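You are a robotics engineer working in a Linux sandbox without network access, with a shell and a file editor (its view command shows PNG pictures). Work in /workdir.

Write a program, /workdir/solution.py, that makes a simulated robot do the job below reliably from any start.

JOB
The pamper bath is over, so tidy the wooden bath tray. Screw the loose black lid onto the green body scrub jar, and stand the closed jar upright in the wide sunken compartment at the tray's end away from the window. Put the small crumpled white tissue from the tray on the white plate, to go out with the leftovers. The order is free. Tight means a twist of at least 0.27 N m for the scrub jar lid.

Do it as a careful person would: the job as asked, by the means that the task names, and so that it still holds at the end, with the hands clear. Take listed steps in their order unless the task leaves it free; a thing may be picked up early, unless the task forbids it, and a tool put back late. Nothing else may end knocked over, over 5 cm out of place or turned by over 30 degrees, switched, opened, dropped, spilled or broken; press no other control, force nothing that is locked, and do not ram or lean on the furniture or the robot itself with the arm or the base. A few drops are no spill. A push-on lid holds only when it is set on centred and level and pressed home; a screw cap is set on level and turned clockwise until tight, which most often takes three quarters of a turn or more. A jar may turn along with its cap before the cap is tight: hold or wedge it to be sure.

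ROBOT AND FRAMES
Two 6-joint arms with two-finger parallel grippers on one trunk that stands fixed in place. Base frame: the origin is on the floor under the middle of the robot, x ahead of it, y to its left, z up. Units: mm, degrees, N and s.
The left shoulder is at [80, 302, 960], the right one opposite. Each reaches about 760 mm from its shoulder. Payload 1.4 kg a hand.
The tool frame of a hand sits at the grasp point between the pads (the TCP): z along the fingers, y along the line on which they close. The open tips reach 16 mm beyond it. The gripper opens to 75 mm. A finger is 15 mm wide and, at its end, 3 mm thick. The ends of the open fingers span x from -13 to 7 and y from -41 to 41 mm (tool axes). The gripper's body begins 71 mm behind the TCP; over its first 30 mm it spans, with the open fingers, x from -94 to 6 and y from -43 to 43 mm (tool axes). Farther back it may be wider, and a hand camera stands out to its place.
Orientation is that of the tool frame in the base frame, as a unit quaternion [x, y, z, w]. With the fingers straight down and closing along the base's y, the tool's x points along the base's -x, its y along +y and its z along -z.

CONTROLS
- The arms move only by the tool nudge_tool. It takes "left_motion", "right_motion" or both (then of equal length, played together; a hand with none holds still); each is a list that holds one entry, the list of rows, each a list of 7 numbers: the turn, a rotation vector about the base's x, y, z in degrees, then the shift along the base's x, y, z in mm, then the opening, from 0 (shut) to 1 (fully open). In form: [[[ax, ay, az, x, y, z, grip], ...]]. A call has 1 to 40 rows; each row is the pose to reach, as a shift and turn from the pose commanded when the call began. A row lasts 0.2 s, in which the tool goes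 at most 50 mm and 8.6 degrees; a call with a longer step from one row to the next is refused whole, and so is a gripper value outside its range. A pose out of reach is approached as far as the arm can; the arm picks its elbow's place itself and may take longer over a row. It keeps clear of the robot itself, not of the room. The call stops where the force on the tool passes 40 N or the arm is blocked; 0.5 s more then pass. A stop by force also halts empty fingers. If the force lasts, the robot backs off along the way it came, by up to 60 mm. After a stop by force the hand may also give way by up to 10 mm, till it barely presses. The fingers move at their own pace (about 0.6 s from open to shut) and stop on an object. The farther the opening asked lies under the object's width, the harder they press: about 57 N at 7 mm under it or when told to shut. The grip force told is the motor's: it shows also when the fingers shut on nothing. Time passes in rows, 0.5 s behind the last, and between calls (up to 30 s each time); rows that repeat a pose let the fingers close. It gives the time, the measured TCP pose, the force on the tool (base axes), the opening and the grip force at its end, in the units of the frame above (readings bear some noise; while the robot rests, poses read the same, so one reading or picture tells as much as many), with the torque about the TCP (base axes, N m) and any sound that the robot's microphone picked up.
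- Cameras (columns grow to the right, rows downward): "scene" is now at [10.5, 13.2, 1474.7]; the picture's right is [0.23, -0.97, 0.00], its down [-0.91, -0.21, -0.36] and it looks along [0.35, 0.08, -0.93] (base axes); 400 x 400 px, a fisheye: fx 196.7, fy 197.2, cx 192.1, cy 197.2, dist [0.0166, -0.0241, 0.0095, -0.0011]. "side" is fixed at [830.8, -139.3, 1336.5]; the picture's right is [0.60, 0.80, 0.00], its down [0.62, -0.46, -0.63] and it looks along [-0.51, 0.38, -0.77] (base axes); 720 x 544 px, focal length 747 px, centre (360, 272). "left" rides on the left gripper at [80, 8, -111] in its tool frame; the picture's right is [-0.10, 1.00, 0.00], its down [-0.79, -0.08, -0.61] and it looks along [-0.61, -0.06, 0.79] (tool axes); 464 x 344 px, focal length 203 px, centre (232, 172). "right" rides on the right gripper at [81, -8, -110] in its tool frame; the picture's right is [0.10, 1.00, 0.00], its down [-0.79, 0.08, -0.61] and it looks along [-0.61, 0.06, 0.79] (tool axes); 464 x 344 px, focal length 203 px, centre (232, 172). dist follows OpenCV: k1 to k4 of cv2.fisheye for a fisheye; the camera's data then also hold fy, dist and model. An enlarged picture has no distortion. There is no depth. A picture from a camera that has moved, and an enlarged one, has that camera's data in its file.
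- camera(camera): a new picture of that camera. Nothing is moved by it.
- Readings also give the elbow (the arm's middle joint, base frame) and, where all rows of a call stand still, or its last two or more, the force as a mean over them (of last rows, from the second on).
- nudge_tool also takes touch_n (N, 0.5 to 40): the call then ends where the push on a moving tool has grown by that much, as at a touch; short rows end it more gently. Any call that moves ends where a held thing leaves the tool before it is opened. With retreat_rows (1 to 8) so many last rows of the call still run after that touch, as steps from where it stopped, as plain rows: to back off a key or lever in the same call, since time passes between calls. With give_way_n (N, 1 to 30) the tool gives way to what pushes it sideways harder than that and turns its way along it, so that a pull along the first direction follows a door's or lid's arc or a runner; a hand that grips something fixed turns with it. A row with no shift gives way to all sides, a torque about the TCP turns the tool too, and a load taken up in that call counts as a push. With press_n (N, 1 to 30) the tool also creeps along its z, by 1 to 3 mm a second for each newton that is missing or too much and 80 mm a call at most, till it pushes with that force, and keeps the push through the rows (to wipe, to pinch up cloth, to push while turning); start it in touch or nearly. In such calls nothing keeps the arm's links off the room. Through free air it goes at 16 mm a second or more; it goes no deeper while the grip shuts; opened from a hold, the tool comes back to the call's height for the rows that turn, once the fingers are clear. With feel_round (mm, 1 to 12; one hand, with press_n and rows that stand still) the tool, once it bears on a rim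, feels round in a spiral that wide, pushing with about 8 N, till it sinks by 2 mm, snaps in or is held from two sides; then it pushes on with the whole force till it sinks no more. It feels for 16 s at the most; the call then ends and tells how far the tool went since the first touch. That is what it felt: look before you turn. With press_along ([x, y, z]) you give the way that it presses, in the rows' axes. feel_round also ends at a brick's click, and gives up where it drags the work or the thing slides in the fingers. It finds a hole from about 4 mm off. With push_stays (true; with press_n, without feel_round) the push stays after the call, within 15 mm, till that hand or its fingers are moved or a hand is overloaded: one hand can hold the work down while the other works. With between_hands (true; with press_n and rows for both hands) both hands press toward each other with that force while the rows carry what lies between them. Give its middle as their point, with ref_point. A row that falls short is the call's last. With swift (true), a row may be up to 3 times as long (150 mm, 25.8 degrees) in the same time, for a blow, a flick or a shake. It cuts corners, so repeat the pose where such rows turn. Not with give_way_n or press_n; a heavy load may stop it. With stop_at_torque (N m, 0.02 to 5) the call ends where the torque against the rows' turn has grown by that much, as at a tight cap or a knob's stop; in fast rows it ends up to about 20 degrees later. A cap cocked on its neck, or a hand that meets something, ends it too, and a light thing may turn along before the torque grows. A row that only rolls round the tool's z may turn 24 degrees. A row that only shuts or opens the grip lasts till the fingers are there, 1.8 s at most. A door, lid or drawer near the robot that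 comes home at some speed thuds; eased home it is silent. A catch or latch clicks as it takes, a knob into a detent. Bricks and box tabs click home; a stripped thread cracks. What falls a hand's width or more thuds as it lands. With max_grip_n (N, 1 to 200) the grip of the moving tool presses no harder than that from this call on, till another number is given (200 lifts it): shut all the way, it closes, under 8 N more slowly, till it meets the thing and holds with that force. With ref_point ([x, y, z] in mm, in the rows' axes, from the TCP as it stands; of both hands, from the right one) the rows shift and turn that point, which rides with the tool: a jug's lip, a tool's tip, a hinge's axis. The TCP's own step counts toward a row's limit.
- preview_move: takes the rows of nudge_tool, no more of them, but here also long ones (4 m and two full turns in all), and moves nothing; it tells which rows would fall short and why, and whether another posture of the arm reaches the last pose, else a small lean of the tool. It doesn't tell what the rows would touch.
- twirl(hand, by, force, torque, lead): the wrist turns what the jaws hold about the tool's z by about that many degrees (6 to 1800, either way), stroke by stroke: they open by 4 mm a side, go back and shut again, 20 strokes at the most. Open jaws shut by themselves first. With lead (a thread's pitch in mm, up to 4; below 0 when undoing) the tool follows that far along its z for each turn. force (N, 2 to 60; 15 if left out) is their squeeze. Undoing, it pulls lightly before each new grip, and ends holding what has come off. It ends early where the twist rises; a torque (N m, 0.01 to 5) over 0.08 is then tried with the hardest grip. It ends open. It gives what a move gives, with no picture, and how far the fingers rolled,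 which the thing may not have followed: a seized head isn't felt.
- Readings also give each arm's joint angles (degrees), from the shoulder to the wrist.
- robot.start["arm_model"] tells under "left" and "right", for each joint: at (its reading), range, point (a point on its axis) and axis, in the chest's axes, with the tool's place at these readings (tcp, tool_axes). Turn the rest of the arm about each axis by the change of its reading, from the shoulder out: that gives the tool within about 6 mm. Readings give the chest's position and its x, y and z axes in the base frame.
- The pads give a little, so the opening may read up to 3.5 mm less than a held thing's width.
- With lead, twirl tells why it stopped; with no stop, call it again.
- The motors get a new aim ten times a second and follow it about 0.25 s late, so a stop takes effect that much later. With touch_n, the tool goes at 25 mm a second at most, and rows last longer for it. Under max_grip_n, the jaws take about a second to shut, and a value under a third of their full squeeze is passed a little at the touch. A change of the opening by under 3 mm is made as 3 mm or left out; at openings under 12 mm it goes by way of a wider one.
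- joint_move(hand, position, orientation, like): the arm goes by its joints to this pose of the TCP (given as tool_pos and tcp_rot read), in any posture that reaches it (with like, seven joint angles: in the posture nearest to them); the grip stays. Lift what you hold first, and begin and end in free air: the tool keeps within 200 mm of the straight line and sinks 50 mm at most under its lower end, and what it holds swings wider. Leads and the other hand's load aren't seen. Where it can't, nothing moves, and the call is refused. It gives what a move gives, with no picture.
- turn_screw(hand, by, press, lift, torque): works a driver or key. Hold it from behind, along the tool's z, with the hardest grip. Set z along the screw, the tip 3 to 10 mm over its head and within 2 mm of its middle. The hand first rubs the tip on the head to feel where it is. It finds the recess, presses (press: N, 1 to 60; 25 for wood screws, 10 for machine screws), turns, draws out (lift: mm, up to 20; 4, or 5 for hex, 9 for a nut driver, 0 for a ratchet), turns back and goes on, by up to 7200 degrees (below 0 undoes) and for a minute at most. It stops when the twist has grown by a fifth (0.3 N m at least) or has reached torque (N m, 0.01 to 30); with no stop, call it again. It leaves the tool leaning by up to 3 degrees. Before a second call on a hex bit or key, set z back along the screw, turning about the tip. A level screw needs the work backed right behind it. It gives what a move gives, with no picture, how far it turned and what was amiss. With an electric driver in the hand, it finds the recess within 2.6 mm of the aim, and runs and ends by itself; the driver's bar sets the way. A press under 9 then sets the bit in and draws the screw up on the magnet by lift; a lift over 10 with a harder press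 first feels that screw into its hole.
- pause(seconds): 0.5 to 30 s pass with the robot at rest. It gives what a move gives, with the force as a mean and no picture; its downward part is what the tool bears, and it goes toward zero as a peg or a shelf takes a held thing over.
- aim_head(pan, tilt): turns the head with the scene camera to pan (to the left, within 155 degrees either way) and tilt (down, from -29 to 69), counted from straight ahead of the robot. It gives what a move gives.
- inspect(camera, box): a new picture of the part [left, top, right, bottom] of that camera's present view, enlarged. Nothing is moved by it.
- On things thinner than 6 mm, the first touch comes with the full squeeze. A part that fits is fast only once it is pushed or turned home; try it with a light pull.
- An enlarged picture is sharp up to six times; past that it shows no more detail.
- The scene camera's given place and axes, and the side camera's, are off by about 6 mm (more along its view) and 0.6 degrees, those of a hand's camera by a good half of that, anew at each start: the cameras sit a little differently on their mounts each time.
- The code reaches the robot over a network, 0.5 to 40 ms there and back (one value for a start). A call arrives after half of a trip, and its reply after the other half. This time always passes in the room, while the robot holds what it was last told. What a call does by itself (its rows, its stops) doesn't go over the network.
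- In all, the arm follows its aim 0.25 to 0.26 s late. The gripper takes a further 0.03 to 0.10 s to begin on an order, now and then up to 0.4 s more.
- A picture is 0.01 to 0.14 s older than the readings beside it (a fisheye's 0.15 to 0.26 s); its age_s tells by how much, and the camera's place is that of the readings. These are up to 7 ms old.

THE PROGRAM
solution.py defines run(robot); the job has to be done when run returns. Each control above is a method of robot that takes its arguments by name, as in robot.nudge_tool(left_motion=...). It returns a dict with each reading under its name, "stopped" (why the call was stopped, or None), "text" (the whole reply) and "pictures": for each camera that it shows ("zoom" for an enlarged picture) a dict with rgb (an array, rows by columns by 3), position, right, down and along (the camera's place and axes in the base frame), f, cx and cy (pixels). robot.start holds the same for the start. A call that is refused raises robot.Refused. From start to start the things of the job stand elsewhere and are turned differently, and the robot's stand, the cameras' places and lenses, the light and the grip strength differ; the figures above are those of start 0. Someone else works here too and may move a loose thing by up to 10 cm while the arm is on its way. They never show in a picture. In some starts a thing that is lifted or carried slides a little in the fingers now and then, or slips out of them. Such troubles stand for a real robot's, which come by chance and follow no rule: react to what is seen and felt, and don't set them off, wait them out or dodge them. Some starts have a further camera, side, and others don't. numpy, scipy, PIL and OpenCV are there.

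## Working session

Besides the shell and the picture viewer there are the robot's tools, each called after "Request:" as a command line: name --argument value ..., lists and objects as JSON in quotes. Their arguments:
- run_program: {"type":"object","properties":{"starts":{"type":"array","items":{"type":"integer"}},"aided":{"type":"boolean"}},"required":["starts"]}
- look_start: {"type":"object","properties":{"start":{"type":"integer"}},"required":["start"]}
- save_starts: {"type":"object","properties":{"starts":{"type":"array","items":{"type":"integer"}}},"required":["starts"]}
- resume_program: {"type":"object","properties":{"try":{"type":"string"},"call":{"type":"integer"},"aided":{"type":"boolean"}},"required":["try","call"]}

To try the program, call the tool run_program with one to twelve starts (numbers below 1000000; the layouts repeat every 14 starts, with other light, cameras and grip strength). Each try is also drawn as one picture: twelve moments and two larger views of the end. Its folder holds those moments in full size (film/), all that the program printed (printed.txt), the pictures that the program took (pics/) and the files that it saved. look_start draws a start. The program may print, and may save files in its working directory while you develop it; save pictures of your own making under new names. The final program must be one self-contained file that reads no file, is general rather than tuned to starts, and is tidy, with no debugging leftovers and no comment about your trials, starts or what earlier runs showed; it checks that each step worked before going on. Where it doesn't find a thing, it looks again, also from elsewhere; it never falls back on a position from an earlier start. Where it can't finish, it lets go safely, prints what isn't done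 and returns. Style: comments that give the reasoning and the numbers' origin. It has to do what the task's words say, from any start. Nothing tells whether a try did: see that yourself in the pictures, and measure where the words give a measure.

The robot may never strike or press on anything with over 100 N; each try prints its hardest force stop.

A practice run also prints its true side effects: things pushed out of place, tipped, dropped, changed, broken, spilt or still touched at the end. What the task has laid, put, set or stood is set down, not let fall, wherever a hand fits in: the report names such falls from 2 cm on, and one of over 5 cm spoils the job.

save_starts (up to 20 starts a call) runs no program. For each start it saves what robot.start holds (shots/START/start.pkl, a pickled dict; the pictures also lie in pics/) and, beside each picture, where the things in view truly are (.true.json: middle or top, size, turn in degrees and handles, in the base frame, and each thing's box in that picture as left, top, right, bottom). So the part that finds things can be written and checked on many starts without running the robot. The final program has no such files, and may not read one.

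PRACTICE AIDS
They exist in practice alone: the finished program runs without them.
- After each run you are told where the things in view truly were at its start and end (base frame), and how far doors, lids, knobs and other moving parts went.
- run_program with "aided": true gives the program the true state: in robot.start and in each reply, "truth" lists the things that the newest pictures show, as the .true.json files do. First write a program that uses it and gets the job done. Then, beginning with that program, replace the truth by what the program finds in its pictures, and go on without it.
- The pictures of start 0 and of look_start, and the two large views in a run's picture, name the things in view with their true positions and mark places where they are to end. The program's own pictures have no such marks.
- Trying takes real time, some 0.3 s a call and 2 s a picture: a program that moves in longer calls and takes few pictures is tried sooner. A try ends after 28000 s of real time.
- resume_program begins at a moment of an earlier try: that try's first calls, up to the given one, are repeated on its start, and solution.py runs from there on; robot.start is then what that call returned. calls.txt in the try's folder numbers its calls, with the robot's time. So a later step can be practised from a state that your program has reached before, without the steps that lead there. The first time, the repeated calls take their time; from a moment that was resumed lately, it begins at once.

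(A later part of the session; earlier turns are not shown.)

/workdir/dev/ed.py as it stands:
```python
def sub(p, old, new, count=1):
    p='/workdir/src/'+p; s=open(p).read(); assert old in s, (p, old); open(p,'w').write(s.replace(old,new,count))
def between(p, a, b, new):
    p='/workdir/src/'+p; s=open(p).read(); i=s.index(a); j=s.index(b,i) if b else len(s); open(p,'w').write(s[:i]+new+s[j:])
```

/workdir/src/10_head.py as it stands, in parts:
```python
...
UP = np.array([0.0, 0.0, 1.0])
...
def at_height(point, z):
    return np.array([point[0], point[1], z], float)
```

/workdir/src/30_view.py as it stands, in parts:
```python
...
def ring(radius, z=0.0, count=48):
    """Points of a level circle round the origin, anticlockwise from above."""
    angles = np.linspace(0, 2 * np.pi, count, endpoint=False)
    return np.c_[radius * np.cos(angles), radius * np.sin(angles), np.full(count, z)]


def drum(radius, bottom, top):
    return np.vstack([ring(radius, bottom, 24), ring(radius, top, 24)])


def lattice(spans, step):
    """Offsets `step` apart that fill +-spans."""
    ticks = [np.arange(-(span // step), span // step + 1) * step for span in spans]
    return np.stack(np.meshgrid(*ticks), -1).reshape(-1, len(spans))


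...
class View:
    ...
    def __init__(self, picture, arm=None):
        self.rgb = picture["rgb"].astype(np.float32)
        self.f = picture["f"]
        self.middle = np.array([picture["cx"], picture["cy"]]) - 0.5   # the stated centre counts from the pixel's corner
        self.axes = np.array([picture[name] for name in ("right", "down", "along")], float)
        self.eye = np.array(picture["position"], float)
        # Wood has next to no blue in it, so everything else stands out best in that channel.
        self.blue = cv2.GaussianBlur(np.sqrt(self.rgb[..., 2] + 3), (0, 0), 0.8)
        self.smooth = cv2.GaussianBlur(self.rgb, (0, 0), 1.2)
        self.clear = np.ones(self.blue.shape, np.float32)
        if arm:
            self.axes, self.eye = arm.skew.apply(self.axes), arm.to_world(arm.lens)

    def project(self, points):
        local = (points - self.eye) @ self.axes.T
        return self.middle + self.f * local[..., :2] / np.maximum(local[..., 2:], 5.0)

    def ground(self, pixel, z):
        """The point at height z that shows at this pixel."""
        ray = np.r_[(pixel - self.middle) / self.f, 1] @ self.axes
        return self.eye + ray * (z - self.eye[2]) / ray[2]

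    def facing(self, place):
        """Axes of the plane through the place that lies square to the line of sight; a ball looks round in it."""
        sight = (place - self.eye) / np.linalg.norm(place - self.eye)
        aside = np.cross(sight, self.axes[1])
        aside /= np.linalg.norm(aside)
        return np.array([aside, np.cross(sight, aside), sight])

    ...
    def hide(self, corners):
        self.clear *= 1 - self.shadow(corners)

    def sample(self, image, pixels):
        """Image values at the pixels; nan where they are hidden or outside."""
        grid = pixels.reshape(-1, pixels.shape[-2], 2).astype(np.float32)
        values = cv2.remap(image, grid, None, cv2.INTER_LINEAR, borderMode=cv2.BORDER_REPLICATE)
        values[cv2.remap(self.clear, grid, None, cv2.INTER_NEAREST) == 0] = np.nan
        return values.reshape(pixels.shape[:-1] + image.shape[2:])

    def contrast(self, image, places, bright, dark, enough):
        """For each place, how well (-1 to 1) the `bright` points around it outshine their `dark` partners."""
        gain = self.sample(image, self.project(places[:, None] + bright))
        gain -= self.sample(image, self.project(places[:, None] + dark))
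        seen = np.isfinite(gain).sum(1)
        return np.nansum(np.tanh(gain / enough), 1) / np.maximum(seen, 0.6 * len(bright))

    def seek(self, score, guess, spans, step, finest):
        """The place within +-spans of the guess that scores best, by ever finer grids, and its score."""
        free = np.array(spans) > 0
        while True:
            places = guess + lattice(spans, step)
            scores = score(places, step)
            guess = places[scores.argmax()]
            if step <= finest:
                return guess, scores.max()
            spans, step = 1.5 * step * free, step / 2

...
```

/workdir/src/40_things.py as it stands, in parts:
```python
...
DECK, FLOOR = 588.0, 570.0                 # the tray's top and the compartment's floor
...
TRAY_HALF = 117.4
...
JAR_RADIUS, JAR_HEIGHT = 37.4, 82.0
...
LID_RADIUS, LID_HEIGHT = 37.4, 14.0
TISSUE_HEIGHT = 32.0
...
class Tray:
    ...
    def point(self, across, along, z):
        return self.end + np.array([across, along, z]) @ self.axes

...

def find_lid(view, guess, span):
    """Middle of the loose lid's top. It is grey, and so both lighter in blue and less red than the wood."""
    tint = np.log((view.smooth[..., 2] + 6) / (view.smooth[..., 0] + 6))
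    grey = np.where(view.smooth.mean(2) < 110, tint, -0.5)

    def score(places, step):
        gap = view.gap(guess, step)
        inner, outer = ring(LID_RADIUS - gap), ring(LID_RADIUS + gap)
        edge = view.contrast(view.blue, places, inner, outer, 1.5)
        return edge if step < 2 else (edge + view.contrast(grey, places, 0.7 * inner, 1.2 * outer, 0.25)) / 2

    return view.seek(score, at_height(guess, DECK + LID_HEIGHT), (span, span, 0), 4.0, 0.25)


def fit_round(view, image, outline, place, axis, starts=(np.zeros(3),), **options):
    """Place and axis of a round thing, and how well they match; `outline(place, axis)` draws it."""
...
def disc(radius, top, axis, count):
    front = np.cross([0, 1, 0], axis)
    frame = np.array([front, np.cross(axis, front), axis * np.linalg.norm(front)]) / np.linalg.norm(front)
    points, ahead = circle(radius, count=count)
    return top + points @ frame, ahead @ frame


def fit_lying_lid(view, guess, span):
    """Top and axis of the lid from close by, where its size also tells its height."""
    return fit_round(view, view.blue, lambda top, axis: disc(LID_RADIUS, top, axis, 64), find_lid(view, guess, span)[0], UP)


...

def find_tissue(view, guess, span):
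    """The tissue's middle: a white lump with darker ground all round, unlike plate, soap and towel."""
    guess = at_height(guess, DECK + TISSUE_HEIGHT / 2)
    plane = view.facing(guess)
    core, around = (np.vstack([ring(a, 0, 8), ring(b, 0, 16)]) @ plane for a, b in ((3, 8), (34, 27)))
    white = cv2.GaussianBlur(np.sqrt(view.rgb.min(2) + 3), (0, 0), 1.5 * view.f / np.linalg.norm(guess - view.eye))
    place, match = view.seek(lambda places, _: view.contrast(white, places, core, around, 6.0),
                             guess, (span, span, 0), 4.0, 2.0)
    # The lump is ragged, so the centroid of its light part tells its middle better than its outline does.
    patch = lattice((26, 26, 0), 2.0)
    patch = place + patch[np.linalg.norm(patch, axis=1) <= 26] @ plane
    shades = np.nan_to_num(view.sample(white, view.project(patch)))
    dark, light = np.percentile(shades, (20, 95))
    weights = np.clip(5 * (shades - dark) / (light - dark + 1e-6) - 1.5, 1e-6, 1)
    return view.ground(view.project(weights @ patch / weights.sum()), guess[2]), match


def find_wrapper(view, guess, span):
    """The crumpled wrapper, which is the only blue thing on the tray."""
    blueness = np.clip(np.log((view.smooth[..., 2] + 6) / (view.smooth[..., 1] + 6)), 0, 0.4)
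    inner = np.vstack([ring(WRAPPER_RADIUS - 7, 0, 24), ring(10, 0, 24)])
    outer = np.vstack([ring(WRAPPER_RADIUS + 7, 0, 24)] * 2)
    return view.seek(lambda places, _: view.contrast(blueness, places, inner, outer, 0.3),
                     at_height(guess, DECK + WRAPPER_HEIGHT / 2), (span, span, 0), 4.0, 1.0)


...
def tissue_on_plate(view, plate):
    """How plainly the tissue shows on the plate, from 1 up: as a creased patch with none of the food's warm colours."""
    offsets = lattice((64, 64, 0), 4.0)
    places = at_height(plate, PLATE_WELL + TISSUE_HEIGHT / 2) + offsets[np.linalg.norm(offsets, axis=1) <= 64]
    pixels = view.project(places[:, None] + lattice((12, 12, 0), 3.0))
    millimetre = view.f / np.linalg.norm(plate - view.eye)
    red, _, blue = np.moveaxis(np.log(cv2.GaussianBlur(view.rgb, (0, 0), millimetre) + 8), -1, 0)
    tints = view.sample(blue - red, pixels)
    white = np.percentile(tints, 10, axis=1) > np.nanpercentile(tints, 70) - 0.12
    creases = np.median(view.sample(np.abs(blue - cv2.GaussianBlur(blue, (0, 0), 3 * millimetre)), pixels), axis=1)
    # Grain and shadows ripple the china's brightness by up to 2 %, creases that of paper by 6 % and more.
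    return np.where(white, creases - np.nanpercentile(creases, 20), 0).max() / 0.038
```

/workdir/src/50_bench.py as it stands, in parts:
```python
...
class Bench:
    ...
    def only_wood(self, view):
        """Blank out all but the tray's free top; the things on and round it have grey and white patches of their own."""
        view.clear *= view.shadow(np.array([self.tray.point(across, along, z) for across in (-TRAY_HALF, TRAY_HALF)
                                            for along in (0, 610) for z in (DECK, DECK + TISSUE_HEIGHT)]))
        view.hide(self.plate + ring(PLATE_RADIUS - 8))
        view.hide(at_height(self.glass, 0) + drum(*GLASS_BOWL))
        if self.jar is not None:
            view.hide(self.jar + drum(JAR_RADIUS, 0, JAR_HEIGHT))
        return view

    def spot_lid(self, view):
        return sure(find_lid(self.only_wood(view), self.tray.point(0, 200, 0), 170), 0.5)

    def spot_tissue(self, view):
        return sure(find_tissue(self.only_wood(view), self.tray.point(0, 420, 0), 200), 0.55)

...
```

```bash
cd /workdir; cat src/60_jar.py
```

```text
# ---------------------------------------------------------------- the jar

NECK_GRIP = 3.0        # TCP over the rim: the pads then lie on the neck and miss the wider body
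LID_GRIP = 5.0         # TCP over the lid's top: the tips end 2 mm above its lower edge
JAR_WEIGHT = 3.0
CLOSED_HEIGHT = 85.0
HOVER = 715.0          # the fingertips then pass 15 mm above the jar, however it stands
HOOK_TIP, HOOK_DEPTH = 20.0, 6.5     # the lid's tilt while it is hooked on, and its low edge's depth under the rim
HOLD_HEADING = 68.0    # from here the right hand passes between the robot's shoulder and the tray's corner
HOLD_TILT, HOLD_LEAN = 20.0, 67.0    # together nearly square, so that the left hand can turn above the right
CARRY_HEIGHT = 610.0   # of the upright jar's bottom: it clears the bars, and the lid by 8 mm
HOLD_HEIGHT = 618.0    # of the tilted jar's bottom: it clears the bars by 10 mm
# The driving arm reads the lid's 0.27 N m plus its own friction, the holding arm reads it less its friction.
TIGHT_DRIVING, TIGHT_HOLDING, TWIST_LIMIT = 0.6, 0.35, 0.85


class JarJob:
    """The lid is as wide as the open hand, and the light jar spins along well before the lid is tight.

    So the jar goes into the compartment first, which makes room to slide the hand onto the lid. The lid is started
    there, lifted with the jar, and tightened in the air while the right hand holds the jar from the side.
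    """

    name = "closing the scrub jar and standing it in the end compartment"

    def __init__(self, bench):
        self.bench, self.left, self.right = bench, bench.left, bench.right
        self.jar_axis = self.lid_axis = UP
        self.capped = self.tight = False
        self.with_jar = False       # the left hand has the jar, not just the lid
        self.top_in_hand = None     # middle of the lid's top, or where that would be on the open jar, in tool axes
        self.axis_in_hand = None
        self.way_in = []            # poses through which the right hand has come up to the jar

    def work(self):
        """Look at the jar, do what it needs next, stand it in the compartment and look again."""
        self.bench.overlook(10, 190)
        for _ in range(4):
            self.see_jar()
            if self.tight and self.in_slot():
                return
            if self.capped or self.in_slot():
                self.close_jar()
            else:
                self.take_jar()
            self.stand_jar()
        raise Trouble("the jar does not stand upright in the compartment")

    def close_jar(self):
        if self.capped:
            self.take_lid_on_jar()
        else:
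            self.take_lid()
            self.put_lid()
        if self.in_slot() and not self.tight:
            self.start_thread()
        self.lift_jar()
        for _ in range(3):
            if not self.tight:
                self.swing_jar(HOLD_HEADING - 15, HOLD_TILT)
                self.hold_jar()
                self.tight = self.screw()
                self.let_go_of_jar()
        if not self.tight:
            raise Trouble("the lid does not get tight")

    def put_aside(self):
        """After a mishap: the jar goes into the compartment, a loose lid back on the tray."""
        left, right = self.left, self.right
        if right.grip and not left.grip:
            right.set_down()
        if self.way_in:
            self.let_go_of_jar()
        if left.grip and self.with_jar:
            self.stand_jar()
        elif left.grip:
            self.lay_lid_down()

    @property
    def across(self):
        """Heading across the tray, which is nearly straight away from the left shoulder."""
        return self.bench.tray.heading - 90

    @property
    def slot(self):
        return self.bench.tray.point(0, SLOT, FLOOR)

    @property
    def rim(self):
        return self.bench.jar + JAR_HEIGHT * self.jar_axis

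    def in_slot(self):
        """Upright on the compartment's floor, with room for the fingers to either side."""
        across, along, z = self.bench.tray.local(self.bench.jar)
        return angle(self.jar_axis) < 8 and abs(across) < 45 and abs(along - SLOT) < 18 and z < (FLOOR + DECK) / 2

    def jar_body(self):
        return self.bench.jar + tilting(UP, self.jar_axis).apply(drum(JAR_RADIUS + 3, 0, CLOSED_HEIGHT))

    def held(self):
        """Top and axis of what the left hand holds."""
        return self.left.to_world(self.top_in_hand), self.left.orientation.apply(self.axis_in_hand)

    def note_held(self, top, axis):
        self.top_in_hand = self.left.to_tool(top) * [1, 0, 1]   # the fingers centre it
        self.axis_in_hand = self.left.orientation.inv().apply(axis)

    def held_body(self, height):
        top, axis = self.held()
        return top + tilting(UP, axis).apply(drum(LID_RADIUS + 5, -height - 2, 2))

    def upright(self, heading):
        """The hand's orientation at this heading in which what it holds is upright."""
        return tilting(attitude(heading, 0).apply(self.axis_in_hand), UP) * attitude(heading, 0)

    def resting(self, place, axis, heights, slack):
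        """A thing that looks about upright at a known height is so, and the rest is the hand's own error."""
        height = min(heights, key=lambda z: abs(z - place[2]))
        if angle(axis) > slack or abs(height - place[2]) > 9:
            return place, axis
        self.left.correct(np.zeros(3), (height - place[2]) * UP)
        return at_height(place, height), UP

    def approach(self, grip, axis, leans, posts):
        """Orientation and way forward that bring the hand onto a round thing, as square to the tray as may be."""
        bench, cloud, tilt, best = self.bench, hand_cloud(75), tilting(UP, axis), (-np.inf,)
        for lean in leans:
            for swing in (0, 15, -15, 30, -30, 45, -45, 60, -60, 75, -75, 90, -90):
                frame, ahead = tilt * attitude(self.across + swing, lean), tilt.apply(level(self.across + swing))
                if min(bench.reach(self.left, grip + way, frame) for way in (8 * ahead, 45 * UP)) > 4:
                    room = min(bench.clearance(grip + way * ahead + frame.apply(cloud), bench.posts() + posts)
                               for way in (-28, -12, 4))
                    if room > 7:
                        return frame, ahead
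                    best = max(best, (room, frame, ahead), key=lambda choice: choice[0])
        if best[0] < 0:
            raise Trouble("the hand has no room to take hold")
        return best[1:]

    def see_jar(self):
        """Find from above where and how the jar stands, and whether the lid is on it."""
        bench, left = self.bench, self.left
        guesses = [bench.jar, self.slot, bench.tray.point(-45, 200, DECK), bench.tray.point(45, 200, DECK)]
        for bench.jar in (guess for guess in guesses if guess is not None):
            above = at_height(bench.jar, HOVER) - 10 * level(self.across)
            bench.travel(left, above, self.approach(above, UP, (16, 22, 28), [])[0], height=HOVER, speed=18)
            self.jar_axis = UP
            bench.register(left, [self.jar_body()])
            view = bench.look(left, JAR_VIEW)
            (bottom, axis), match = find_jar(view, bench.jar)
            if match > 0.35:
                bench.jar, self.jar_axis = bottom, axis if angle(axis) > 8 else UP
                self.capped = not self.see_mouth(view, 10)
                self.tight &= self.capped
                if not self.capped or self.see_cap(view):
                    return
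        bench.jar = None
        raise Trouble("the jar is not in sight")

    def see_mouth(self, view, span):
        rim = sure(find_mouth(view, self.rim, self.jar_axis, (span, span, 8)), 0.45)
        if rim is not None:
            self.bench.jar, self.jar_axis = self.resting(rim - JAR_HEIGHT * self.jar_axis, self.jar_axis, (DECK, FLOOR), 8)
        return rim is not None

    def see_cap(self, view):
        (top, _), match = fit_raised_lid(view, self.bench.jar + (CLOSED_HEIGHT + 3) * self.jar_axis, self.jar_axis)
        self.bench.lid, self.lid_axis = top, self.jar_axis
        return match > 0.3

    def see_lid(self, box, span, enough=0.55):
        pose = sure(fit_lying_lid(self.bench.look(self.left, box), self.bench.lid, span), enough)
        if pose is not None:
            self.bench.lid, self.lid_axis = self.resting(*pose, (DECK + LID_HEIGHT,), 5)
        return pose is not None

    def see_held_lid(self):
        """Take note if the lid has slid in the fingers by more than the picture errs."""
        top, axis = self.held()
        pose = sure(fit_raised_lid(self.bench.look(self.left, GRIP_VIEW), top, axis), 0.5)
        if pose is not None and (np.linalg.norm(pose[0] - top) > 3 or angle(pose[1], axis) > 3):
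            self.note_held(*pose)

    def see_held_jar(self):
        """The same for the jar, which also shows that it hangs from the lid at all."""
        bottom, axis = self.hanging()
        pose = sure(fit_label(self.bench.look(self.left, CLOSE_UP), bottom, axis, (16, 16, 12)), 0.4)
        if pose is None:
            self.with_jar, self.left.load = not self.capped, 0.0
            raise Trouble("the jar does not hang in the hand")
        if np.linalg.norm(pose[0] - bottom) > 6 or angle(pose[1], axis) > 5:
            self.note_held(pose[0] + CLOSED_HEIGHT * pose[1], pose[1])

    def take_jar(self):
        """Lift the open jar by its neck."""
        bench, left = self.bench, self.left
        frame = self.approach(self.rim + NECK_GRIP * self.jar_axis, self.jar_axis, (16, 22, 28, 8), [])[0]
        left.go(self.rim + 45 * self.jar_axis, frame, speed=15)
        left.settle(self.rim + 24 * self.jar_axis, frame, within=3, speed=10, tries=2)
        if not self.see_mouth(bench.look(left, CLOSE_UP), 16):
            raise Trouble("the jar is not where it was")
        grip = self.rim + NECK_GRIP * self.jar_axis
        left.settle(grip + 19 * self.jar_axis, frame, within=1.2)
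        left.settle(grip, frame, within=2.0, speed=5, tries=2)
        left.grasp(62, 71, "jar's neck")
        self.note_held(bench.jar + CLOSED_HEIGHT * self.jar_axis, self.jar_axis)
        self.lift_jar()

    def take_lid(self):
        """Come down behind the lid and slide on: the lid then finds its own way between the fingers."""
        bench, left = self.bench, self.left
        jar = [(bench.jar, JAR_RADIUS, FLOOR, FLOOR + JAR_HEIGHT)]
        for bench.lid in bench.sightings(bench.lid, bench.spot_lid, ((0, 190), (-30, 260))):
            frame, ahead = self.approach(bench.lid + LID_GRIP * UP, UP, (22, 26, 30, 16), jar)
            bench.travel(left, bench.lid - 28 * ahead + 70 * UP, frame, height=700)
            bench.register(left, [self.jar_body()])
            if self.see_lid(CLOSE_UP, 30):
                break
        else:
            raise Trouble("the lid is not in sight")
        frame, ahead = self.approach(bench.lid + LID_GRIP * self.lid_axis, self.lid_axis, (22, 26, 30, 16), jar)
        left.settle(bench.lid - 28 * ahead + 26 * self.lid_axis, frame, speed=6, tries=3)
        if not self.see_lid(CLOSE_UP, 12):
            raise Trouble("the lid is not where it was")
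        grip = bench.lid + LID_GRIP * self.lid_axis
        left.settle(grip - 28 * ahead, frame, speed=6, tries=3)
        left.go(grip + 2 * ahead, frame, speed=4, touching=True)
        self.with_jar = False
        left.grasp(70, 74.6, "lid")
        self.see_lid(GRIP_VIEW, 16, 0.25)   # sliding on pushes it along a little
        self.note_held(bench.lid, self.lid_axis)
        left.go(left.position + 30 * UP, frame, speed=8)

    def take_lid_on_jar(self):
        """Sliding on would tip the jar, so the fingertips first centre it from just behind its widest place."""
        bench, left = self.bench, self.left
        frame, ahead = self.approach(bench.lid + LID_GRIP * self.lid_axis, self.lid_axis, (22, 26, 30, 16), [])
        left.go(bench.lid - 28 * ahead + 45 * self.lid_axis, frame, speed=12)
        left.settle(bench.lid - 28 * ahead + 26 * self.lid_axis, frame, speed=6, tries=3)
        if not self.see_cap(bench.look(left, CLOSE_UP)):
            raise Trouble("the jar is not where it was")
        grip = bench.lid + LID_GRIP * self.lid_axis
        left.settle(grip - 28 * ahead, frame, speed=6, tries=3)
        self.with_jar = True
        for way in (-15, 0):
            left.release()
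            left.go(grip + way * ahead, frame, speed=3, touching=True)
            left.grasp(66, 74.6, "lid")
            grip += left.orientation.apply(left.to_tool(grip) * [0, -1, 0])
        self.note_held(bench.lid, self.lid_axis)
        self.see_held_lid()

    def lay_lid_down(self):
        """Put the lid on the free stretch between compartment and plate, to be taken anew."""
        bench, left = self.bench, self.left
        frame = self.upright(self.across)
        top = bench.tray.point(10, 195, DECK + LID_HEIGHT + 12)
        bench.travel(left, top - frame.apply(self.top_in_hand), frame, height=700, speed=15)
        left.set_down()
        self.leave_lid()

    def leave_lid(self):
        """Back and up at once: the gap to the round lid opens either way."""
        self.left.release()
        self.left.go(self.left.position - 14 * level(self.left.heading) + 20 * UP, speed=3)

    def hooked(self, edge, tip):
        """The hand's pose that has the lid tipped up by `tip`, its rear lower inner edge at `edge`."""
        aside = level(self.across + 90)
        frame = turn(-tip * aside) * self.upright(self.across)
        axis = frame.apply(self.axis_in_hand)
        top = edge + THREAD_RADIUS * np.cross(aside, axis) + LID_HEIGHT * axis
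        return top - frame.apply(self.top_in_hand), frame

    def put_lid(self):
        """Hook the tilted lid behind the neck, draw it forward and close it like a hinge.

        The lid fits within a millimetre, which the arm cannot hit; this way its skirt centres the jar instead.
        """
        bench, left = self.bench, self.left
        ahead = level(self.across)
        for _ in range(3):
            bench.travel(left, *self.hooked(self.rim + 20 * UP + 6 * ahead, 0), height=690, speed=15)
            self.see_held_lid()
            view = bench.register(left, [self.jar_body(), self.held_body(LID_HEIGHT)])
            view.hide(self.held_body(LID_HEIGHT))
            if not self.see_mouth(view, 20):
                raise Trouble("the jar is not where it was")
            edge = self.rim - THREAD_RADIUS * ahead - HOOK_DEPTH * UP
            left.settle(*self.hooked(edge - 14 * ahead + 17 * UP, HOOK_TIP), within=2, tries=3)
            left.settle(*self.hooked(edge - 14 * ahead, HOOK_TIP), speed=4, within=1.5, tries=2)
            left.go(*self.hooked(edge + 8 * ahead, HOOK_TIP), speed=2, touching=True)
            left.follow([self.hooked(edge + (8 + 3 * s) * ahead, HOOK_TIP * (1 - s)) for s in eased(12)], touching=True)
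            left.go(left.position - 2 * UP - 2 * ahead, speed=1.5, push=3.0)
            self.see_held_lid()
            # On the rim the lid stands its full height above it; over the neck it sinks by 8 mm.
            if self.held()[0][2] < self.rim[2] + LID_HEIGHT - 4:
                self.capped = self.with_jar = True
                return
            left.go(left.position + 20 * UP, speed=4)
        raise Trouble("the lid does not sink onto the neck")

    def start_thread(self):
        """Wind the wrist back, then screw as far as it goes; pressing down keeps the jar from turning along."""
        left, pivot = self.left, self.held()[0]
        left.sweep(pivot, UP, left.sweep_room(pivot, UP, 1), push=3.0)
        left.sweep(pivot, UP, -left.sweep_room(pivot, UP, -1), push=12.0)
        left.go(left.position, touching=True)

    def hanging(self):
        """Bottom and axis of the jar as it hangs in the hand."""
        top, axis = self.held()
        return top - CLOSED_HEIGHT * axis, axis

    def carrying(self, bottom, heading, tilt):
        """The hand's pose that holds the jar there, its top tilted away from the right hand."""
        frame = turn(tilt * level(HOLD_HEADING + 90)) * self.upright(heading)
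        return bottom + frame.apply(CLOSED_HEIGHT * self.axis_in_hand - self.top_in_hand), frame

    def lift_jar(self):
        left, (bottom, axis) = self.left, self.hanging()
        self.with_jar, left.load = True, JAR_WEIGHT
        left.go(left.position + (CARRY_HEIGHT - bottom[2] + JAR_RADIUS * np.hypot(*axis[:2])) * UP, speed=6)
        self.see_held_jar()

    def swing_jar(self, heading, tilt):
        """Bring the hanging jar above the compartment, turned and tilted."""
        left = self.left
        if abs(heading - left.heading) > 20:
            left.sweep(*self.hanging(), heading - left.heading)
        place = at_height(self.slot, HOLD_HEIGHT if tilt else CARRY_HEIGHT)
        left.settle(*self.carrying(place, heading, tilt), within=3, speed=10, tries=2)
        self.bench.register(left, [self.held_body(CLOSED_HEIGHT)])
        self.see_held_jar()

    def beside(self, distance, rise):
        """The right hand's pose that far from the hanging jar's axis, leaning as far as its wrist allows."""
        bottom, axis = self.hanging()
        position = bottom + 20 * axis - distance * level(HOLD_HEADING) + rise * UP
        for lean in np.arange(HOLD_LEAN, 30, -1):
            if self.bench.reach(self.right, position, attitude(HOLD_HEADING, lean)) > 3:
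                break
        return position, attitude(HOLD_HEADING, lean)

    def hold_jar(self):
        """Steer the right hand onto the hanging jar by its label."""
        right, (bottom, axis) = self.right, self.hanging()
        self.way_in = [self.beside(150, 54)]
        right.go(*self.way_in[0])
        for distance, rise, span in ((115, 10, 36), (65, 12, 12)):
            self.way_in.append(self.beside(distance, rise))
            right.settle(*self.way_in[-1], within=2.5, speed=12, tries=3)
            pose = sure(fit_label(self.bench.look(right, SIDE_VIEW), bottom, axis, (span,) * 3), 0.3)
            if pose is None:
                raise Trouble("the right hand does not see the jar")
            swing = 0.7 * np.degrees(np.cross(pose[1], axis))
            right.correct(swing, bottom - right.position - turn(swing).apply(pose[0] - right.position))
        right.settle(*self.beside(42, 10), within=1.5, tries=3)
        # The fingertips stop just short of the jar's widest place, which would only barely pass between them.
        right.go(*self.beside(19, 7), speed=4)
        right.grasp(66, 74, "jar")

    def screw(self):
        """Turn the lid step by step until both arms feel it tight; False if the wrist runs out first."""
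        left, right = self.left, self.right
        pivot, axis = self.hanging()
        arm, frame, room = left.position - pivot, left.orientation, left.sweep_room(pivot, axis, -1)
        driving = 0.0
        for _ in range(50):
            done = -(left.orientation * frame.inv()).as_rotvec(degrees=True) @ axis % 360
            # The wrist is a spring: aiming a set angle past the lid bounds the twist that it can exert.
            aim = (done + 20) % 360 - 20 + driving / STIFFNESS[-1] + (9 if driving < 0.25 else 3)
            if aim > room:
                return False
            swing = turn(-aim * axis)
            left.go(pivot + swing.apply(arm), swing * frame, touching=True)
            right.reply = left.reply
            driving, holding = left.twist(pivot, axis), -right.twist(pivot, axis)
            if driving > TIGHT_DRIVING and holding > (TIGHT_HOLDING if driving < TWIST_LIMIT else 0.27):
                return True
            if driving > TWIST_LIMIT:
                break
        raise Trouble("something other than the thread holds the lid back")

    def let_go_of_jar(self):
        """Unwind the left wrist first, or the jar would snap round as the right hand opens."""
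        left, right = self.left, self.right
        left.go(left.position, touching=True)
        right.reply = left.reply
        right.open()
        while self.way_in:
            right.go(*self.way_in[-1], speed=6 if len(self.way_in) > 2 else 20)
            self.way_in.pop()
        left.reply = right.reply

    def stand_jar(self):
        """Lower the jar between the compartment's walls until the floor bears it."""
        bench, left = self.bench, self.left
        self.swing_jar(self.across, 0)
        standing, frame = self.carrying(self.slot, self.across, 0)
        left.settle(standing + 30 * UP, frame, within=2.5)
        left.go(standing + 4 * UP, frame, speed=5)
        left.go(standing - UP, frame, speed=2, push=JAR_WEIGHT + 1.5)
        # The walls are 23 mm high, so a jar that has caught on one stays well above the floor.
        if left.position[2] > standing[2] + 12:
            left.go(standing + 40 * UP, frame, speed=5)
            raise Trouble("the jar does not sink to the compartment's floor")
        bench.jar = at_height(self.hanging()[0], FLOOR)
        if self.capped:
            self.leave_lid()
        else:
            left.release()
            left.go(left.position + 30 * UP, speed=8)
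```

```bash
cd /workdir; cat src/70_tissue.py src/80_run.py dev/dbg.py dev/r1.py dev/y4.py dev/ed.py dev/tl.py
```

```text
# ---------------------------------------------------------------- the tissue

TISSUE_OPENING = 54.0    # a little more than its longest side, and still slim enough for the things beside it
TISSUE_GRIP = 10.0
PLATE_VIEW = (-45, 320)   # above this place on the tray the hand sees the whole plate
TISSUE_LIFT = 40.0       # clears wrapper, rails and the plate's rim, yet a slip would be no real fall


class TissueJob:
    """The tissue lies beside the wine glass, so the hand comes in flat from the side, under the bowl."""

    name = "putting the tissue on the plate"

    def __init__(self, bench):
        self.bench, self.left = bench, bench.left
        self.wrapper = None
        self.carried = False

    def work(self):
        bench = self.bench
        bench.overlook(10, 190)
        view = bench.overlook(*PLATE_VIEW)
        if (self.carried or bench.tissue is None) and tissue_on_plate(view, bench.plate) > 1:
            return
        spot = find_free_spot(view, bench.plate) - bench.plate
        self.take()
        self.put(spot)
        if tissue_on_plate(bench.overlook(*PLATE_VIEW), bench.plate) < 1:
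            raise Trouble("the tissue does not show on the plate")

    def put_aside(self):
        """After a mishap the tissue may be set down wherever it is."""

    def room(self, position, frame):
        """How much the hand in this pose has to spare, each thing counted by what a touch would do to it."""
        bench = self.bench
        if bench.reach(self.left, position, frame) < 6:
            return -np.inf
        cloud = hand_cloud(TISSUE_OPENING)
        points = position + frame.apply(cloud)
        plate, *glass = bench.posts()
        room = min(distance(points, glass), bench.clearance(points[cloud[:, 2] < -15], [plate]) + 10)
        if self.wrapper is not None:
            dome = [(self.wrapper, WRAPPER_RADIUS, DECK, self.wrapper[2] + 4),
                    (self.wrapper, 0.65 * WRAPPER_RADIUS, DECK, DECK + WRAPPER_HEIGHT)]
            room = min(room, 20 + distance(points, dome))
        return room

    def approach(self, place, leans, enough):
        """Heading and lean with the most room at this place; of equal ones, that straight from the shoulder."""
        natural = azimuth(place - self.left.chain.points[0])
        room, heading, lean = max((min(self.room(place, attitude(natural + swing, lean)), enough) - 0.01 * abs(swing)
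                                   - 0.01 * lean, natural + swing, lean) for swing in range(-72, 73, 8) for lean in leans)
        if room < 8:
            raise Trouble("the hand has no room there")
        return heading, lean

    def hover(self, heading, rise, leans):
        """Go to a pose behind and above the tissue, as upright as the glass and the arm's reach allow, and look.

        Returns None where there is no room for that.
        """
        bench, left = self.bench, self.left
        for back in (50, 75, 100):
            for lean in leans:
                position, frame = bench.tissue - back * level(heading) + rise * UP, attitude(heading, lean)
                if self.room(position, frame) > 25:
                    left.settle(position, frame, within=4, speed=18, tries=2)
                    return bench.close_up(left, bench.register(left), bench.tissue)
        return None

    def take(self):
        bench, left = self.bench, self.left
        left.opening = TISSUE_OPENING / 75
        for guess in bench.sightings(bench.tissue, bench.spot_tissue, (PLATE_VIEW, (-40, 390))):
            bench.tissue = guess
            view = self.hover(azimuth(guess - left.chain.points[0]) - 20, 160, (20, 26, 32))
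            bench.tissue = view and sure(find_tissue(view, guess, 30), 0.5)
            if bench.tissue is not None:
                break
        else:
            raise Trouble("the tissue is not in sight")
        self.wrapper = sure(find_wrapper(view, bench.tissue, 70), 0.5)
        heading, lean = self.approach(bench.tissue + 3 * UP, range(24, 61, 4), 26)
        frame, ahead, aside = attitude(heading, lean), level(heading), level(heading + 90)
        # From this low the picture tells the tissue's bearing well, but not its distance.
        view = self.hover(heading, 105, (min(lean, 38), lean))
        seen = view and sure(find_tissue(view, bench.tissue, 20), 0.4)
        if seen is None:
            raise Trouble("the tissue is not where it was")
        grip = bench.tissue + aside * ((seen - bench.tissue) @ aside) + 3 * UP - 3 * ahead
        left.settle(grip - 28 * ahead + 32 * UP, frame, within=2, speed=12, tries=3)
        left.go(grip, frame, speed=5, touching=True)
        left.grasp(8, 48, "tissue", TISSUE_GRIP)
        self.carried = True
        left.go(left.position - 6 * ahead + TISSUE_LIFT * UP, frame, speed=6)

    def put(self, spot):
        """Lay the tissue down at this offset from the plate's middle."""
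        bench, left = self.bench, self.left
        for _ in range(3):
            down = at_height(bench.plate + spot, PLATE_WELL + TISSUE_HEIGHT / 2 + 3)
            frame = attitude(*self.approach(down, (32, 36, 40), 20))
            above = at_height(down, left.position[2])
            left.go((left.position + above) / 2, speed=12)   # out from under the glass before the hand rights itself
            left.go(above, frame, speed=12)
            plate = sure(find_plate(bench.look(left), bench.plate, 110), 0.5)
            if plate is None or np.linalg.norm(plate - bench.plate) < 20:
                break
            bench.plate = plate
        left.settle(down + 12 * UP, frame, within=3, tries=2)
        left.go(down, frame, speed=3, push=1.0)
        left.open(left.read("grip_width") + 16)
        left.go(left.position + 45 * UP - 20 * level(left.heading), speed=6)


# ---------------------------------------------------------------- the whole job

ATTEMPTS = 6


def tried(robot, step, *arguments):
    """Whether the step went through; if not, the reason is printed."""
    try:
        step(*arguments)
    except (Trouble, robot.Refused) as trouble:
        print(f"Trouble: {trouble}.")
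        return False
    return True


def attempt(bench, job):
    bench.survey()
    job.work()


def recover(robot, bench, job):
    """Put down what the hands hold, at its place or else where they are, and take them away from it."""
    if not tried(robot, job.put_aside):
        tried(robot, job.put_aside)   # a slip on the way changes what is left to do
    for arm in (bench.right, bench.left):
        if arm.grip:
            tried(robot, arm.set_down)
        # Fingers that have shut on nothing stay shut until they are out, so as to push nothing over.
        if arm.opening == 0 and arm.read("grip_width") > 8:
            tried(robot, arm.release, arm.read("grip_width") + 16)
    if bench.left.position[2] < CRUISE - 10:
        tried(robot, bench.left.back_off, 60)


def run(robot):
    bench = Bench(robot)
    for job in (JarJob(bench), TissueJob(bench)):
        for _ in range(ATTEMPTS):
            if tried(robot, attempt, bench, job):
                print(f"Done: {job.name}.")
                break
            recover(robot, bench, job)
        else:
            print(f"Not done: {job.name}.")
    for arm in (bench.right, bench.left):
        tried(robot, bench.park, arm)


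# ================= development only =================
import os, pickle, sys, traceback
np.set_printoptions(precision=1, suppress=True, linewidth=200)
def stack(): return [f.name for f in traceback.extract_stack()[:-2] if f.name not in ('<lambda>', 'drive', 'run', '<module>', '_run_module_as_main', '_run_code', 'main', 'tried', 'attempt', '_run', 'run_path')]
class Spy:
    def __init__(s, robot, inject):
        s.r, s.start, s.Refused, s.n, s.truth, s.inject = robot, robot.start, robot.Refused, 0, {}, list(inject)
        s.note(robot.start)
    def note(s, rep):
        for t in rep.get('truth') or []: s.truth[t['name']] = t
    def slip(s, kw, who):
        """dev injection: (names in the stack, how many such calls to pass, share of the rows, opening)"""
        if not s.inject or 'left_motion' not in kw: return None
        names, skip, share, mode = s.inject[0]
        if not all(n in who for n in names): return None
        if skip: s.inject[0] = (names, skip - 1, share, mode); return None
        s.inject.pop(0); rows = kw['left_motion'][0]; k = max(1, int(len(rows) * share))
        print('   INJECT', names, share, mode)
        s.r.nudge_tool(left_motion=[rows[:k]]); s.r.nudge_tool(left_motion=[[[0] * 6 + [1.0]] * 2]); s.n += 2
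        if mode == 'up': s.r.nudge_tool(left_motion=[[[0, 0, 0, 0, 0, z, 1.0] for z in (3, 8, 14, 20, 25)]]); s.n += 1
        rep = s.r.nudge_tool(left_motion=[[[0] * 6 + [0.0]] * 2]); rep['stopped'] = 'injected: the held thing left the tool'
        return rep
    def __getattr__(s, name):
        if name.startswith('__'): raise AttributeError(name)
        f = getattr(s.r, name)
        def call(**kw):
            who = stack()[-8:]
            rep = s.slip(kw, who) or f(**kw); s.n += 1; s.note(rep); s.last = rep
            if 'left_tool_pos' in rep: TRACE.append(dict(n=s.n, name=name, who=who, kw={k: v for k, v in kw.items() if 'motion' not in k}, truth={t['name']: t for t in rep.get('truth') or []}, tool=BENCH and (BENCH.left.skew, BENCH.left.offset), **{k: v for k, v in rep.items() if k not in ('pictures', 'truth')}))
            if rep.get('stopped'): print('   STOP', s.n, '>'.join(who), rep['stopped'][:90])
            for line in rep['text'].split('\n'):
                if any(w in line.lower() for w in ('sound', 'heard', 'thud', 'click', 'crack', 'slid', 'slip')): print('   TEXT', s.n, line[:200])
            return rep
        return call
SPY = None; BENCH = None; SHOTS = []; TRACE = []
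def true_tray():
    c = np.array(SPY.truth["bath tray's end compartment"]['top']); k = round((c[0] - 368) / 35.36)
    return Tray(np.array([589.8 + 35.36 * k, 320.8 - 35.36 * k, 0]) - 402.8 * level(45), 45)
def tru(name):
    t = SPY.truth.get(name)
    return 'n/a' if not t or "bath tray's end compartment" not in SPY.truth else f"{true_tray().local(np.array(t['centre']))} t{t['tilt']}"
def loc(p): return None if p is None or BENCH.tray is None else BENCH.tray.local(p)
def armtxt(A): return f"{A.side[0].upper()} {loc(A.position)} h{A.heading:.0f} w{A.read('grip_width'):.1f}"
_init = Bench.__init__
def init(self, robot):
    global BENCH
    _init(self, robot); BENCH = self
Bench.__init__ = init
_look = Bench.seen
def seen(self, arm, picture):
    v = _look(self, arm, picture)
    if not SHOTS or SHOTS[-1]['picture'] is not picture:
        who = [w for w in stack() if w not in ('look', 'register', 'close_up', 'work', 'close_jar')]
        SHOTS.append(dict(picture=picture, n=SPY.n, where=who[-1], who=who))
        print(f"  [{len(SHOTS)-1}] c{SPY.n} {'>'.join(who[-2:])}", armtxt(arm), *(('| tis', tru('crumpled tissue'), 'plate', tru('snack plate')) if {'take', 'put'} & set(who) else ('| jar', tru('body scrub jar'), 'lid', tru('scrub jar lid'))))
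    SHOTS[-1].update(arm={k: x for k, x in arm.__dict__.items() if k not in ('robot', 'reply', 'chain')}, reply={k: x for k, x in arm.reply.items() if k != 'pictures'}, truth=dict(SPY.truth), bench={k: x for k, x in self.__dict__.items() if k in ('plate', 'jar', 'lid', 'tissue', 'glass')}, tray=(self.tray.end, self.tray.heading))
    return v
Bench.seen = seen
_cor = Arm.correct
def correct(self, r, s):
    _cor(self, r, s)
    if np.any(r): print('     corr', r, s, f"m{sys._getframe(1).f_locals.get('match', 0):.2f}")
Arm.correct = correct
def wrapfind(name):
    f = globals()[name]
    def g(*a, **k):
        r = f(*a, **k); caller = sys._getframe(1).f_code.co_name
        if BENCH.tray is not None and not caller.startswith(('find_', 'fit_')):
            if not isinstance(r, tuple): print('     ' + name, f'{r:.2f}')
            elif not isinstance(r[0], tuple): print('     ' + name, loc(r[0]), f'{r[1]:.2f}')
            elif caller.startswith(('see_held', 'hold_jar')): print('     ' + name, 'dev', BENCH.tray.axes @ (r[0][0] - a[1]), (BENCH.tray.axes @ (r[0][1] - a[2]) * 57)[:2], f'{r[1]:.2f}')
            else: print('     ' + name, loc(r[0][0]), (BENCH.tray.axes @ r[0][1] * 57)[:2], f'{r[1]:.2f}')
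        return r
    globals()[name] = g
for _n in 'find_mouth fit_lying_lid fit_raised_lid find_tissue find_wrapper fit_label find_jar tissue_on_plate find_plate find_lid find_label'.split(): wrapfind(_n)
_tw = Arm.twist
def twist(self, p, a):
    r = _tw(self, p, a)
    print(f'{r:.2f}', end=' ' if self.side == 'left' else f' h{BENCH.left.heading:.0f} | ')
    return r
Arm.twist = twist
_run = run
def drive(robot, inject=()):
    global SPY
    SPY = Spy(robot, inject)
    try: _run(SPY)
    except Exception: print('CRASH', traceback.format_exc()[-900:])
    print('END call', SPY.n, 't', SPY.last.get('time_s'))
    pickle.dump((SPY.start, SHOTS), open('shots.pkl', 'wb')); pickle.dump(TRACE, open('trace.pkl', 'wb'))
    print(' ' * 2500)
def run(robot):
    print(os.getcwd())
    drive(robot)
from tl import *
import json
def rip(view,place):
    mm = view.f / np.linalg.norm(place - view.eye)
    blue=np.log(cv2.GaussianBlur(view.rgb[...,2], (0, 0), mm) + 8)
    return np.nanmedian(view.sample(np.abs(blue - cv2.GaussianBlur(blue, (0, 0), 3 * mm)), view.project(place+lattice((9,9,0),3.)@view.facing(place))))*1000
R=[]
for d in sorted(glob.glob('/workdir/runs/039_start*')+glob.glob('/workdir/runs/040_start*')):
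    if '4315' in d: continue
    st,S=shots(d.split('/')[-1]); B=Bench(FakeRobot(st)); out=[]
    fs=[f for f in sorted(glob.glob(d+'/pics/*zoom.json')) if json.load(open(f))['position'][2]>1300]
    for f in (fs[0],fs[-1]):
        pic=json.load(open(f)); pic['rgb']=cv2.imread(f[:-4]+'png')[...,::-1]; v=View(pic)
        B.tray=tray=find_tray(v)[0]; B.plate=find_plate(v,tray.point(0,350,0),200)[0]; B.glass=find_glass(v,tray.point(0,500,0),120)[0]
        B.only_wood(v); p,m=find_tissue(v,tray.point(0,420,0),200); out.append(rip(v,p))
    for i in (19,21):
        A,v,tray,b,tru=shot(st,S,i); p,m=find_tissue(v,b['tissue'],30); out+=[rip(v,p),m*100]
    R.append(out)
R=np.array(R); print('head true, head soap, hand1 rip, m, hand2 rip, m'); print(R.min(0),R.mean(0),R.max(0),sep='\n')
for run,I in (('041_start4315',(28,34,36)),('041_start10',(28,30))):
    st,S=shots(run)
    for i in I:
        A,v,tray,b,tru=shot(st,S,i); B=Bench(FakeRobot(st)); B.__dict__.update(b); B.tray=tray; B.only_wood(v); p,m=find_tissue(v,tray.point(0,420,0),200); q,m2=find_lid(v,tray.point(0,200,0),170)
        print(run,i,tray.local(p),round(m,2),round(rip(v,p)),'lid',tray.local(q),round(m2,2))
def sub(p, old, new, count=1):
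    p='/workdir/src/'+p; s=open(p).read(); assert old in s, (p, old); open(p,'w').write(s.replace(old,new,count))
def between(p, a, b, new):
    p='/workdir/src/'+p; s=open(p).read(); i=s.index(a); j=s.index(b,i) if b else len(s); open(p,'w').write(s[:i]+new+s[j:])
# offline harness: loads src into one namespace
import glob,pickle,time,sys
for f in sorted(glob.glob('/workdir/src/*.py')): exec(compile(open(f).read(),f,'exec'))
np.set_printoptions(precision=1,suppress=True,linewidth=170)
STARTS=(5,22,7,0,34,11); S2=np.sqrt(.5)
class FakeRobot:
    def __init__(s,st): s.start=st
def loadlog(s,run='024'):
    st,log=pickle.load(open(f'/workdir/runs/{run}_start{s}/log.pkl','rb'))
    T={t['name']:t for t in st['truth']}
    k=round((T["bath tray's end compartment"]['top'][0]-368)/35.36)
    c=np.array([589.8+35.36*k,320.8-35.36*k,0])
    return st,log,T,c
def show(view,g=0.5): return np.ascontiguousarray((255*(view.rgb/255)**g).astype(np.uint8)[...,::-1])
def dots(im,view,P,col=(0,255,0),sc=1):
    for u,v in view.project(np.asarray(P,float).reshape(-1,3)):
        u=(u+.5)*sc-.5; v=(v+.5)*sc-.5
        if 0<=u<im.shape[1]-1 and 0<=v<im.shape[0]-1:
            if sc>1: cv2.circle(im,(int(round(u)),int(round(v))),1,col,-1)
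            else: im[int(round(v)),int(round(u))]=col
def big(view,sc=2,g=0.5): return cv2.resize(show(view,g),None,fx=sc,fy=sc,interpolation=cv2.INTER_CUBIC)
def grid(ims,cols,f='/workdir/v.png'):
    ims=list(ims)
    while len(ims)%cols: ims.append(np.zeros_like(ims[0]))
    cv2.imwrite(f,np.vstack([np.hstack(ims[i:i+cols]) for i in range(0,len(ims),cols)]))
def shots(run):
    st,S=pickle.load(open(f'/workdir/runs/{run}/shots.pkl','rb')); return st,S
def shot(st,S,i):
    d=S[i]; A=Arm(FakeRobot(st),d['arm']['side']); A.__dict__.update(d['arm']); A.reply=d['reply']; v=View(d['picture'],A)
    for part in hand_shape(A.read('grip_width')): v.hide(A.to_world(part))
    tray=Tray(*d['tray']); T=d['truth']; c=np.array(T["bath tray's end compartment"]['top']); k=round((c[0]-368)/35.36)
    tt=Tray(np.array([589.8+35.36*k,320.8-35.36*k,0])-402.8*level(45),45)
    return A,v,tray,d['bench'],(lambda n: tray.point(*tt.local(np.array(T[n]['centre']))))
```

```bash
cd /workdir/dev && cat > e_a.py <<'EOF'
from ed import *
sub('30_view.py', """        self.clear = np.ones(self.blue.shape, np.float32)
""", """        self.clear = np.ones(self.blue.shape, np.float32)
        self.grid = np.eye(3)   # axes along which a search spreads
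""")
sub('30_view.py', "places = guess + lattice(spans, step)\n", "places = guess + lattice(spans, step) @ self.grid\n")
sub('40_things.py', "def find_lid(view, guess, span):", "def find_lid(view, guess, spans):")
sub('40_things.py', "DECK + LID_HEIGHT), (span, span, 0), 4.0, 0.25)", "DECK + LID_HEIGHT), spans, 4.0, 0.25)")
sub('40_things.py', """    return fit_round(view, view.blue, lambda top, axis: disc(LID_RADIUS, top, axis, 64), find_lid(view, guess, span)[0], UP)
""", """    rough = find_lid(view, guess, (span, span, 0))[0]
    return fit_round(view, view.blue, lambda top, axis: disc(LID_RADIUS, top, axis, 64), rough, UP)
""")
between('40_things.py', "def find_tissue(", "def find_wrapper(", '''def ripple(view, places, patch):
    """By what share the brightness varies from millimetre to millimetre on this patch round each place."""
    millimetre = view.f / np.linalg.norm(places.mean(0) - view.eye)
    blue = np.log(cv2.GaussianBlur(view.rgb[..., 2], (0, 0), millimetre) + 8)
    detail = np.abs(blue - cv2.GaussianBlur(blue, (0, 0), 3 * millimetre))
    return np.median(view.sample(detail, view.project(places[:, None] + patch)), axis=1)


def find_tissue(view, guess, spans):
    """The tissue's middle: a white, creased lump with darker ground all round."""
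    guess = at_height(guess, DECK + TISSUE_HEIGHT / 2)
    plane = view.facing(guess)
    core, around = (np.vstack([ring(a, 0, 8), ring(b, 0, 16)]) @ plane for a, b in ((3, 8), (34, 27)))
    white = cv2.GaussianBlur(np.sqrt(view.rgb.min(2) + 3), (0, 0), 1.5 * view.f / np.linalg.norm(guess - view.eye))
    place, match = view.seek(lambda places, _: view.contrast(white, places, core, around, 6.0), guess, spans, 4.0, 2.0)
    # The soap is a white lump too, but its smooth top ripples by under 5 %, the paper by over 7 %.
    if not ripple(view, place[None], lattice((9, 9, 0), 3.0) @ plane)[0] > 0.06:
        return place, 0.0
    # The lump is ragged, so the centroid of its light part tells its middle better than its outline does.
    patch = lattice((26, 26, 0), 2.0)
    patch = place + patch[np.linalg.norm(patch, axis=1) <= 26] @ plane
    shades = np.nan_to_num(view.sample(white, view.project(patch)))
    dark, light = np.percentile(shades, (20, 95))
    weights = np.clip(5 * (shades - dark) / (light - dark + 1e-6) - 1.5, 1e-6, 1)
    return view.ground(view.project(weights @ patch / weights.sum()), guess[2]), match


''')
between('40_things.py', "    pixels = view.project(places[:, None] + lattice((12, 12, 0), 3.0))", None, '''    patch = lattice((12, 12, 0), 3.0)
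    shades = np.log(cv2.GaussianBlur(view.rgb, (0, 0), view.f / np.linalg.norm(plate - view.eye)) + 8)
    tints = view.sample(shades[..., 2] - shades[..., 0], view.project(places[:, None] + patch))
    white = np.percentile(tints, 10, axis=1) > np.nanpercentile(tints, 70) - 0.12
    creases = ripple(view, places, patch)
    # Grain and shadows ripple the china's brightness by up to 2 %, creases that of paper by 6 % and more.
    return np.where(white, creases - np.nanpercentile(creases, 20), 0).max() / 0.038
''')
sub('50_bench.py', """            view.hide(self.jar + drum(JAR_RADIUS, 0, JAR_HEIGHT))
        return view
""", """            view.hide(self.jar + drum(JAR_RADIUS, 0, JAR_HEIGHT))
        view.grid = self.tray.axes
        return view
""")
sub('50_bench.py', "self.tray.point(0, 200, 0), 170), 0.5)", "self.tray.point(0, 200, 0), (TRAY_HALF - 35, 170, 0)), 0.5)")
sub('50_bench.py', "self.tray.point(0, 420, 0), 200), 0.55)", "self.tray.point(0, 420, 0), (TRAY_HALF - 15, 200, 0)), 0.55)")
sub('70_tissue.py', "find_tissue(view, guess, 30)", "find_tissue(view, guess, (30, 30, 0))")
sub('70_tissue.py', "find_tissue(view, bench.tissue, 20)", "find_tissue(view, bench.tissue, (20, 20, 0))")
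EOF
python3 e_a.py && cat y3.py; cd ..
```

```text
from tl import *
import json
# head finders on the survey pictures of earlier runs
for d in sorted(glob.glob('/workdir/runs/039_start*')+glob.glob('/workdir/runs/040_start*')):
    st,S=shots(d.split('/')[-1]); B=Bench(FakeRobot(st)); out=[]
    fs=[f for f in sorted(glob.glob(d+'/pics/*zoom.json')) if json.load(open(f))['position'][2]>1300]
    for f in (fs[0],fs[-1]):
        pic=json.load(open(f)); pic['rgb']=cv2.imread(f[:-4]+'png')[...,::-1]; v=View(pic)
        B.tray=tray=find_tray(v)[0]; B.plate=find_plate(v,tray.point(0,350,0),200)[0]; B.glass=find_glass(v,tray.point(0,500,0),120)[0]
        B.jar,mj=find_label(v,tray.point(0,200,DECK),(170,170,0)); B.only_wood(v)
        for p,m in ((B.jar,mj),find_lid(v,tray.point(0,200,0),170),find_tissue(v,tray.point(0,420,0),200)): out.append(f"{tray.local(p)[:2].round().astype(int)} {m:.2f}")
        out.append('||')
    print(d.split('/')[-1][4:].ljust(12),*out)
```

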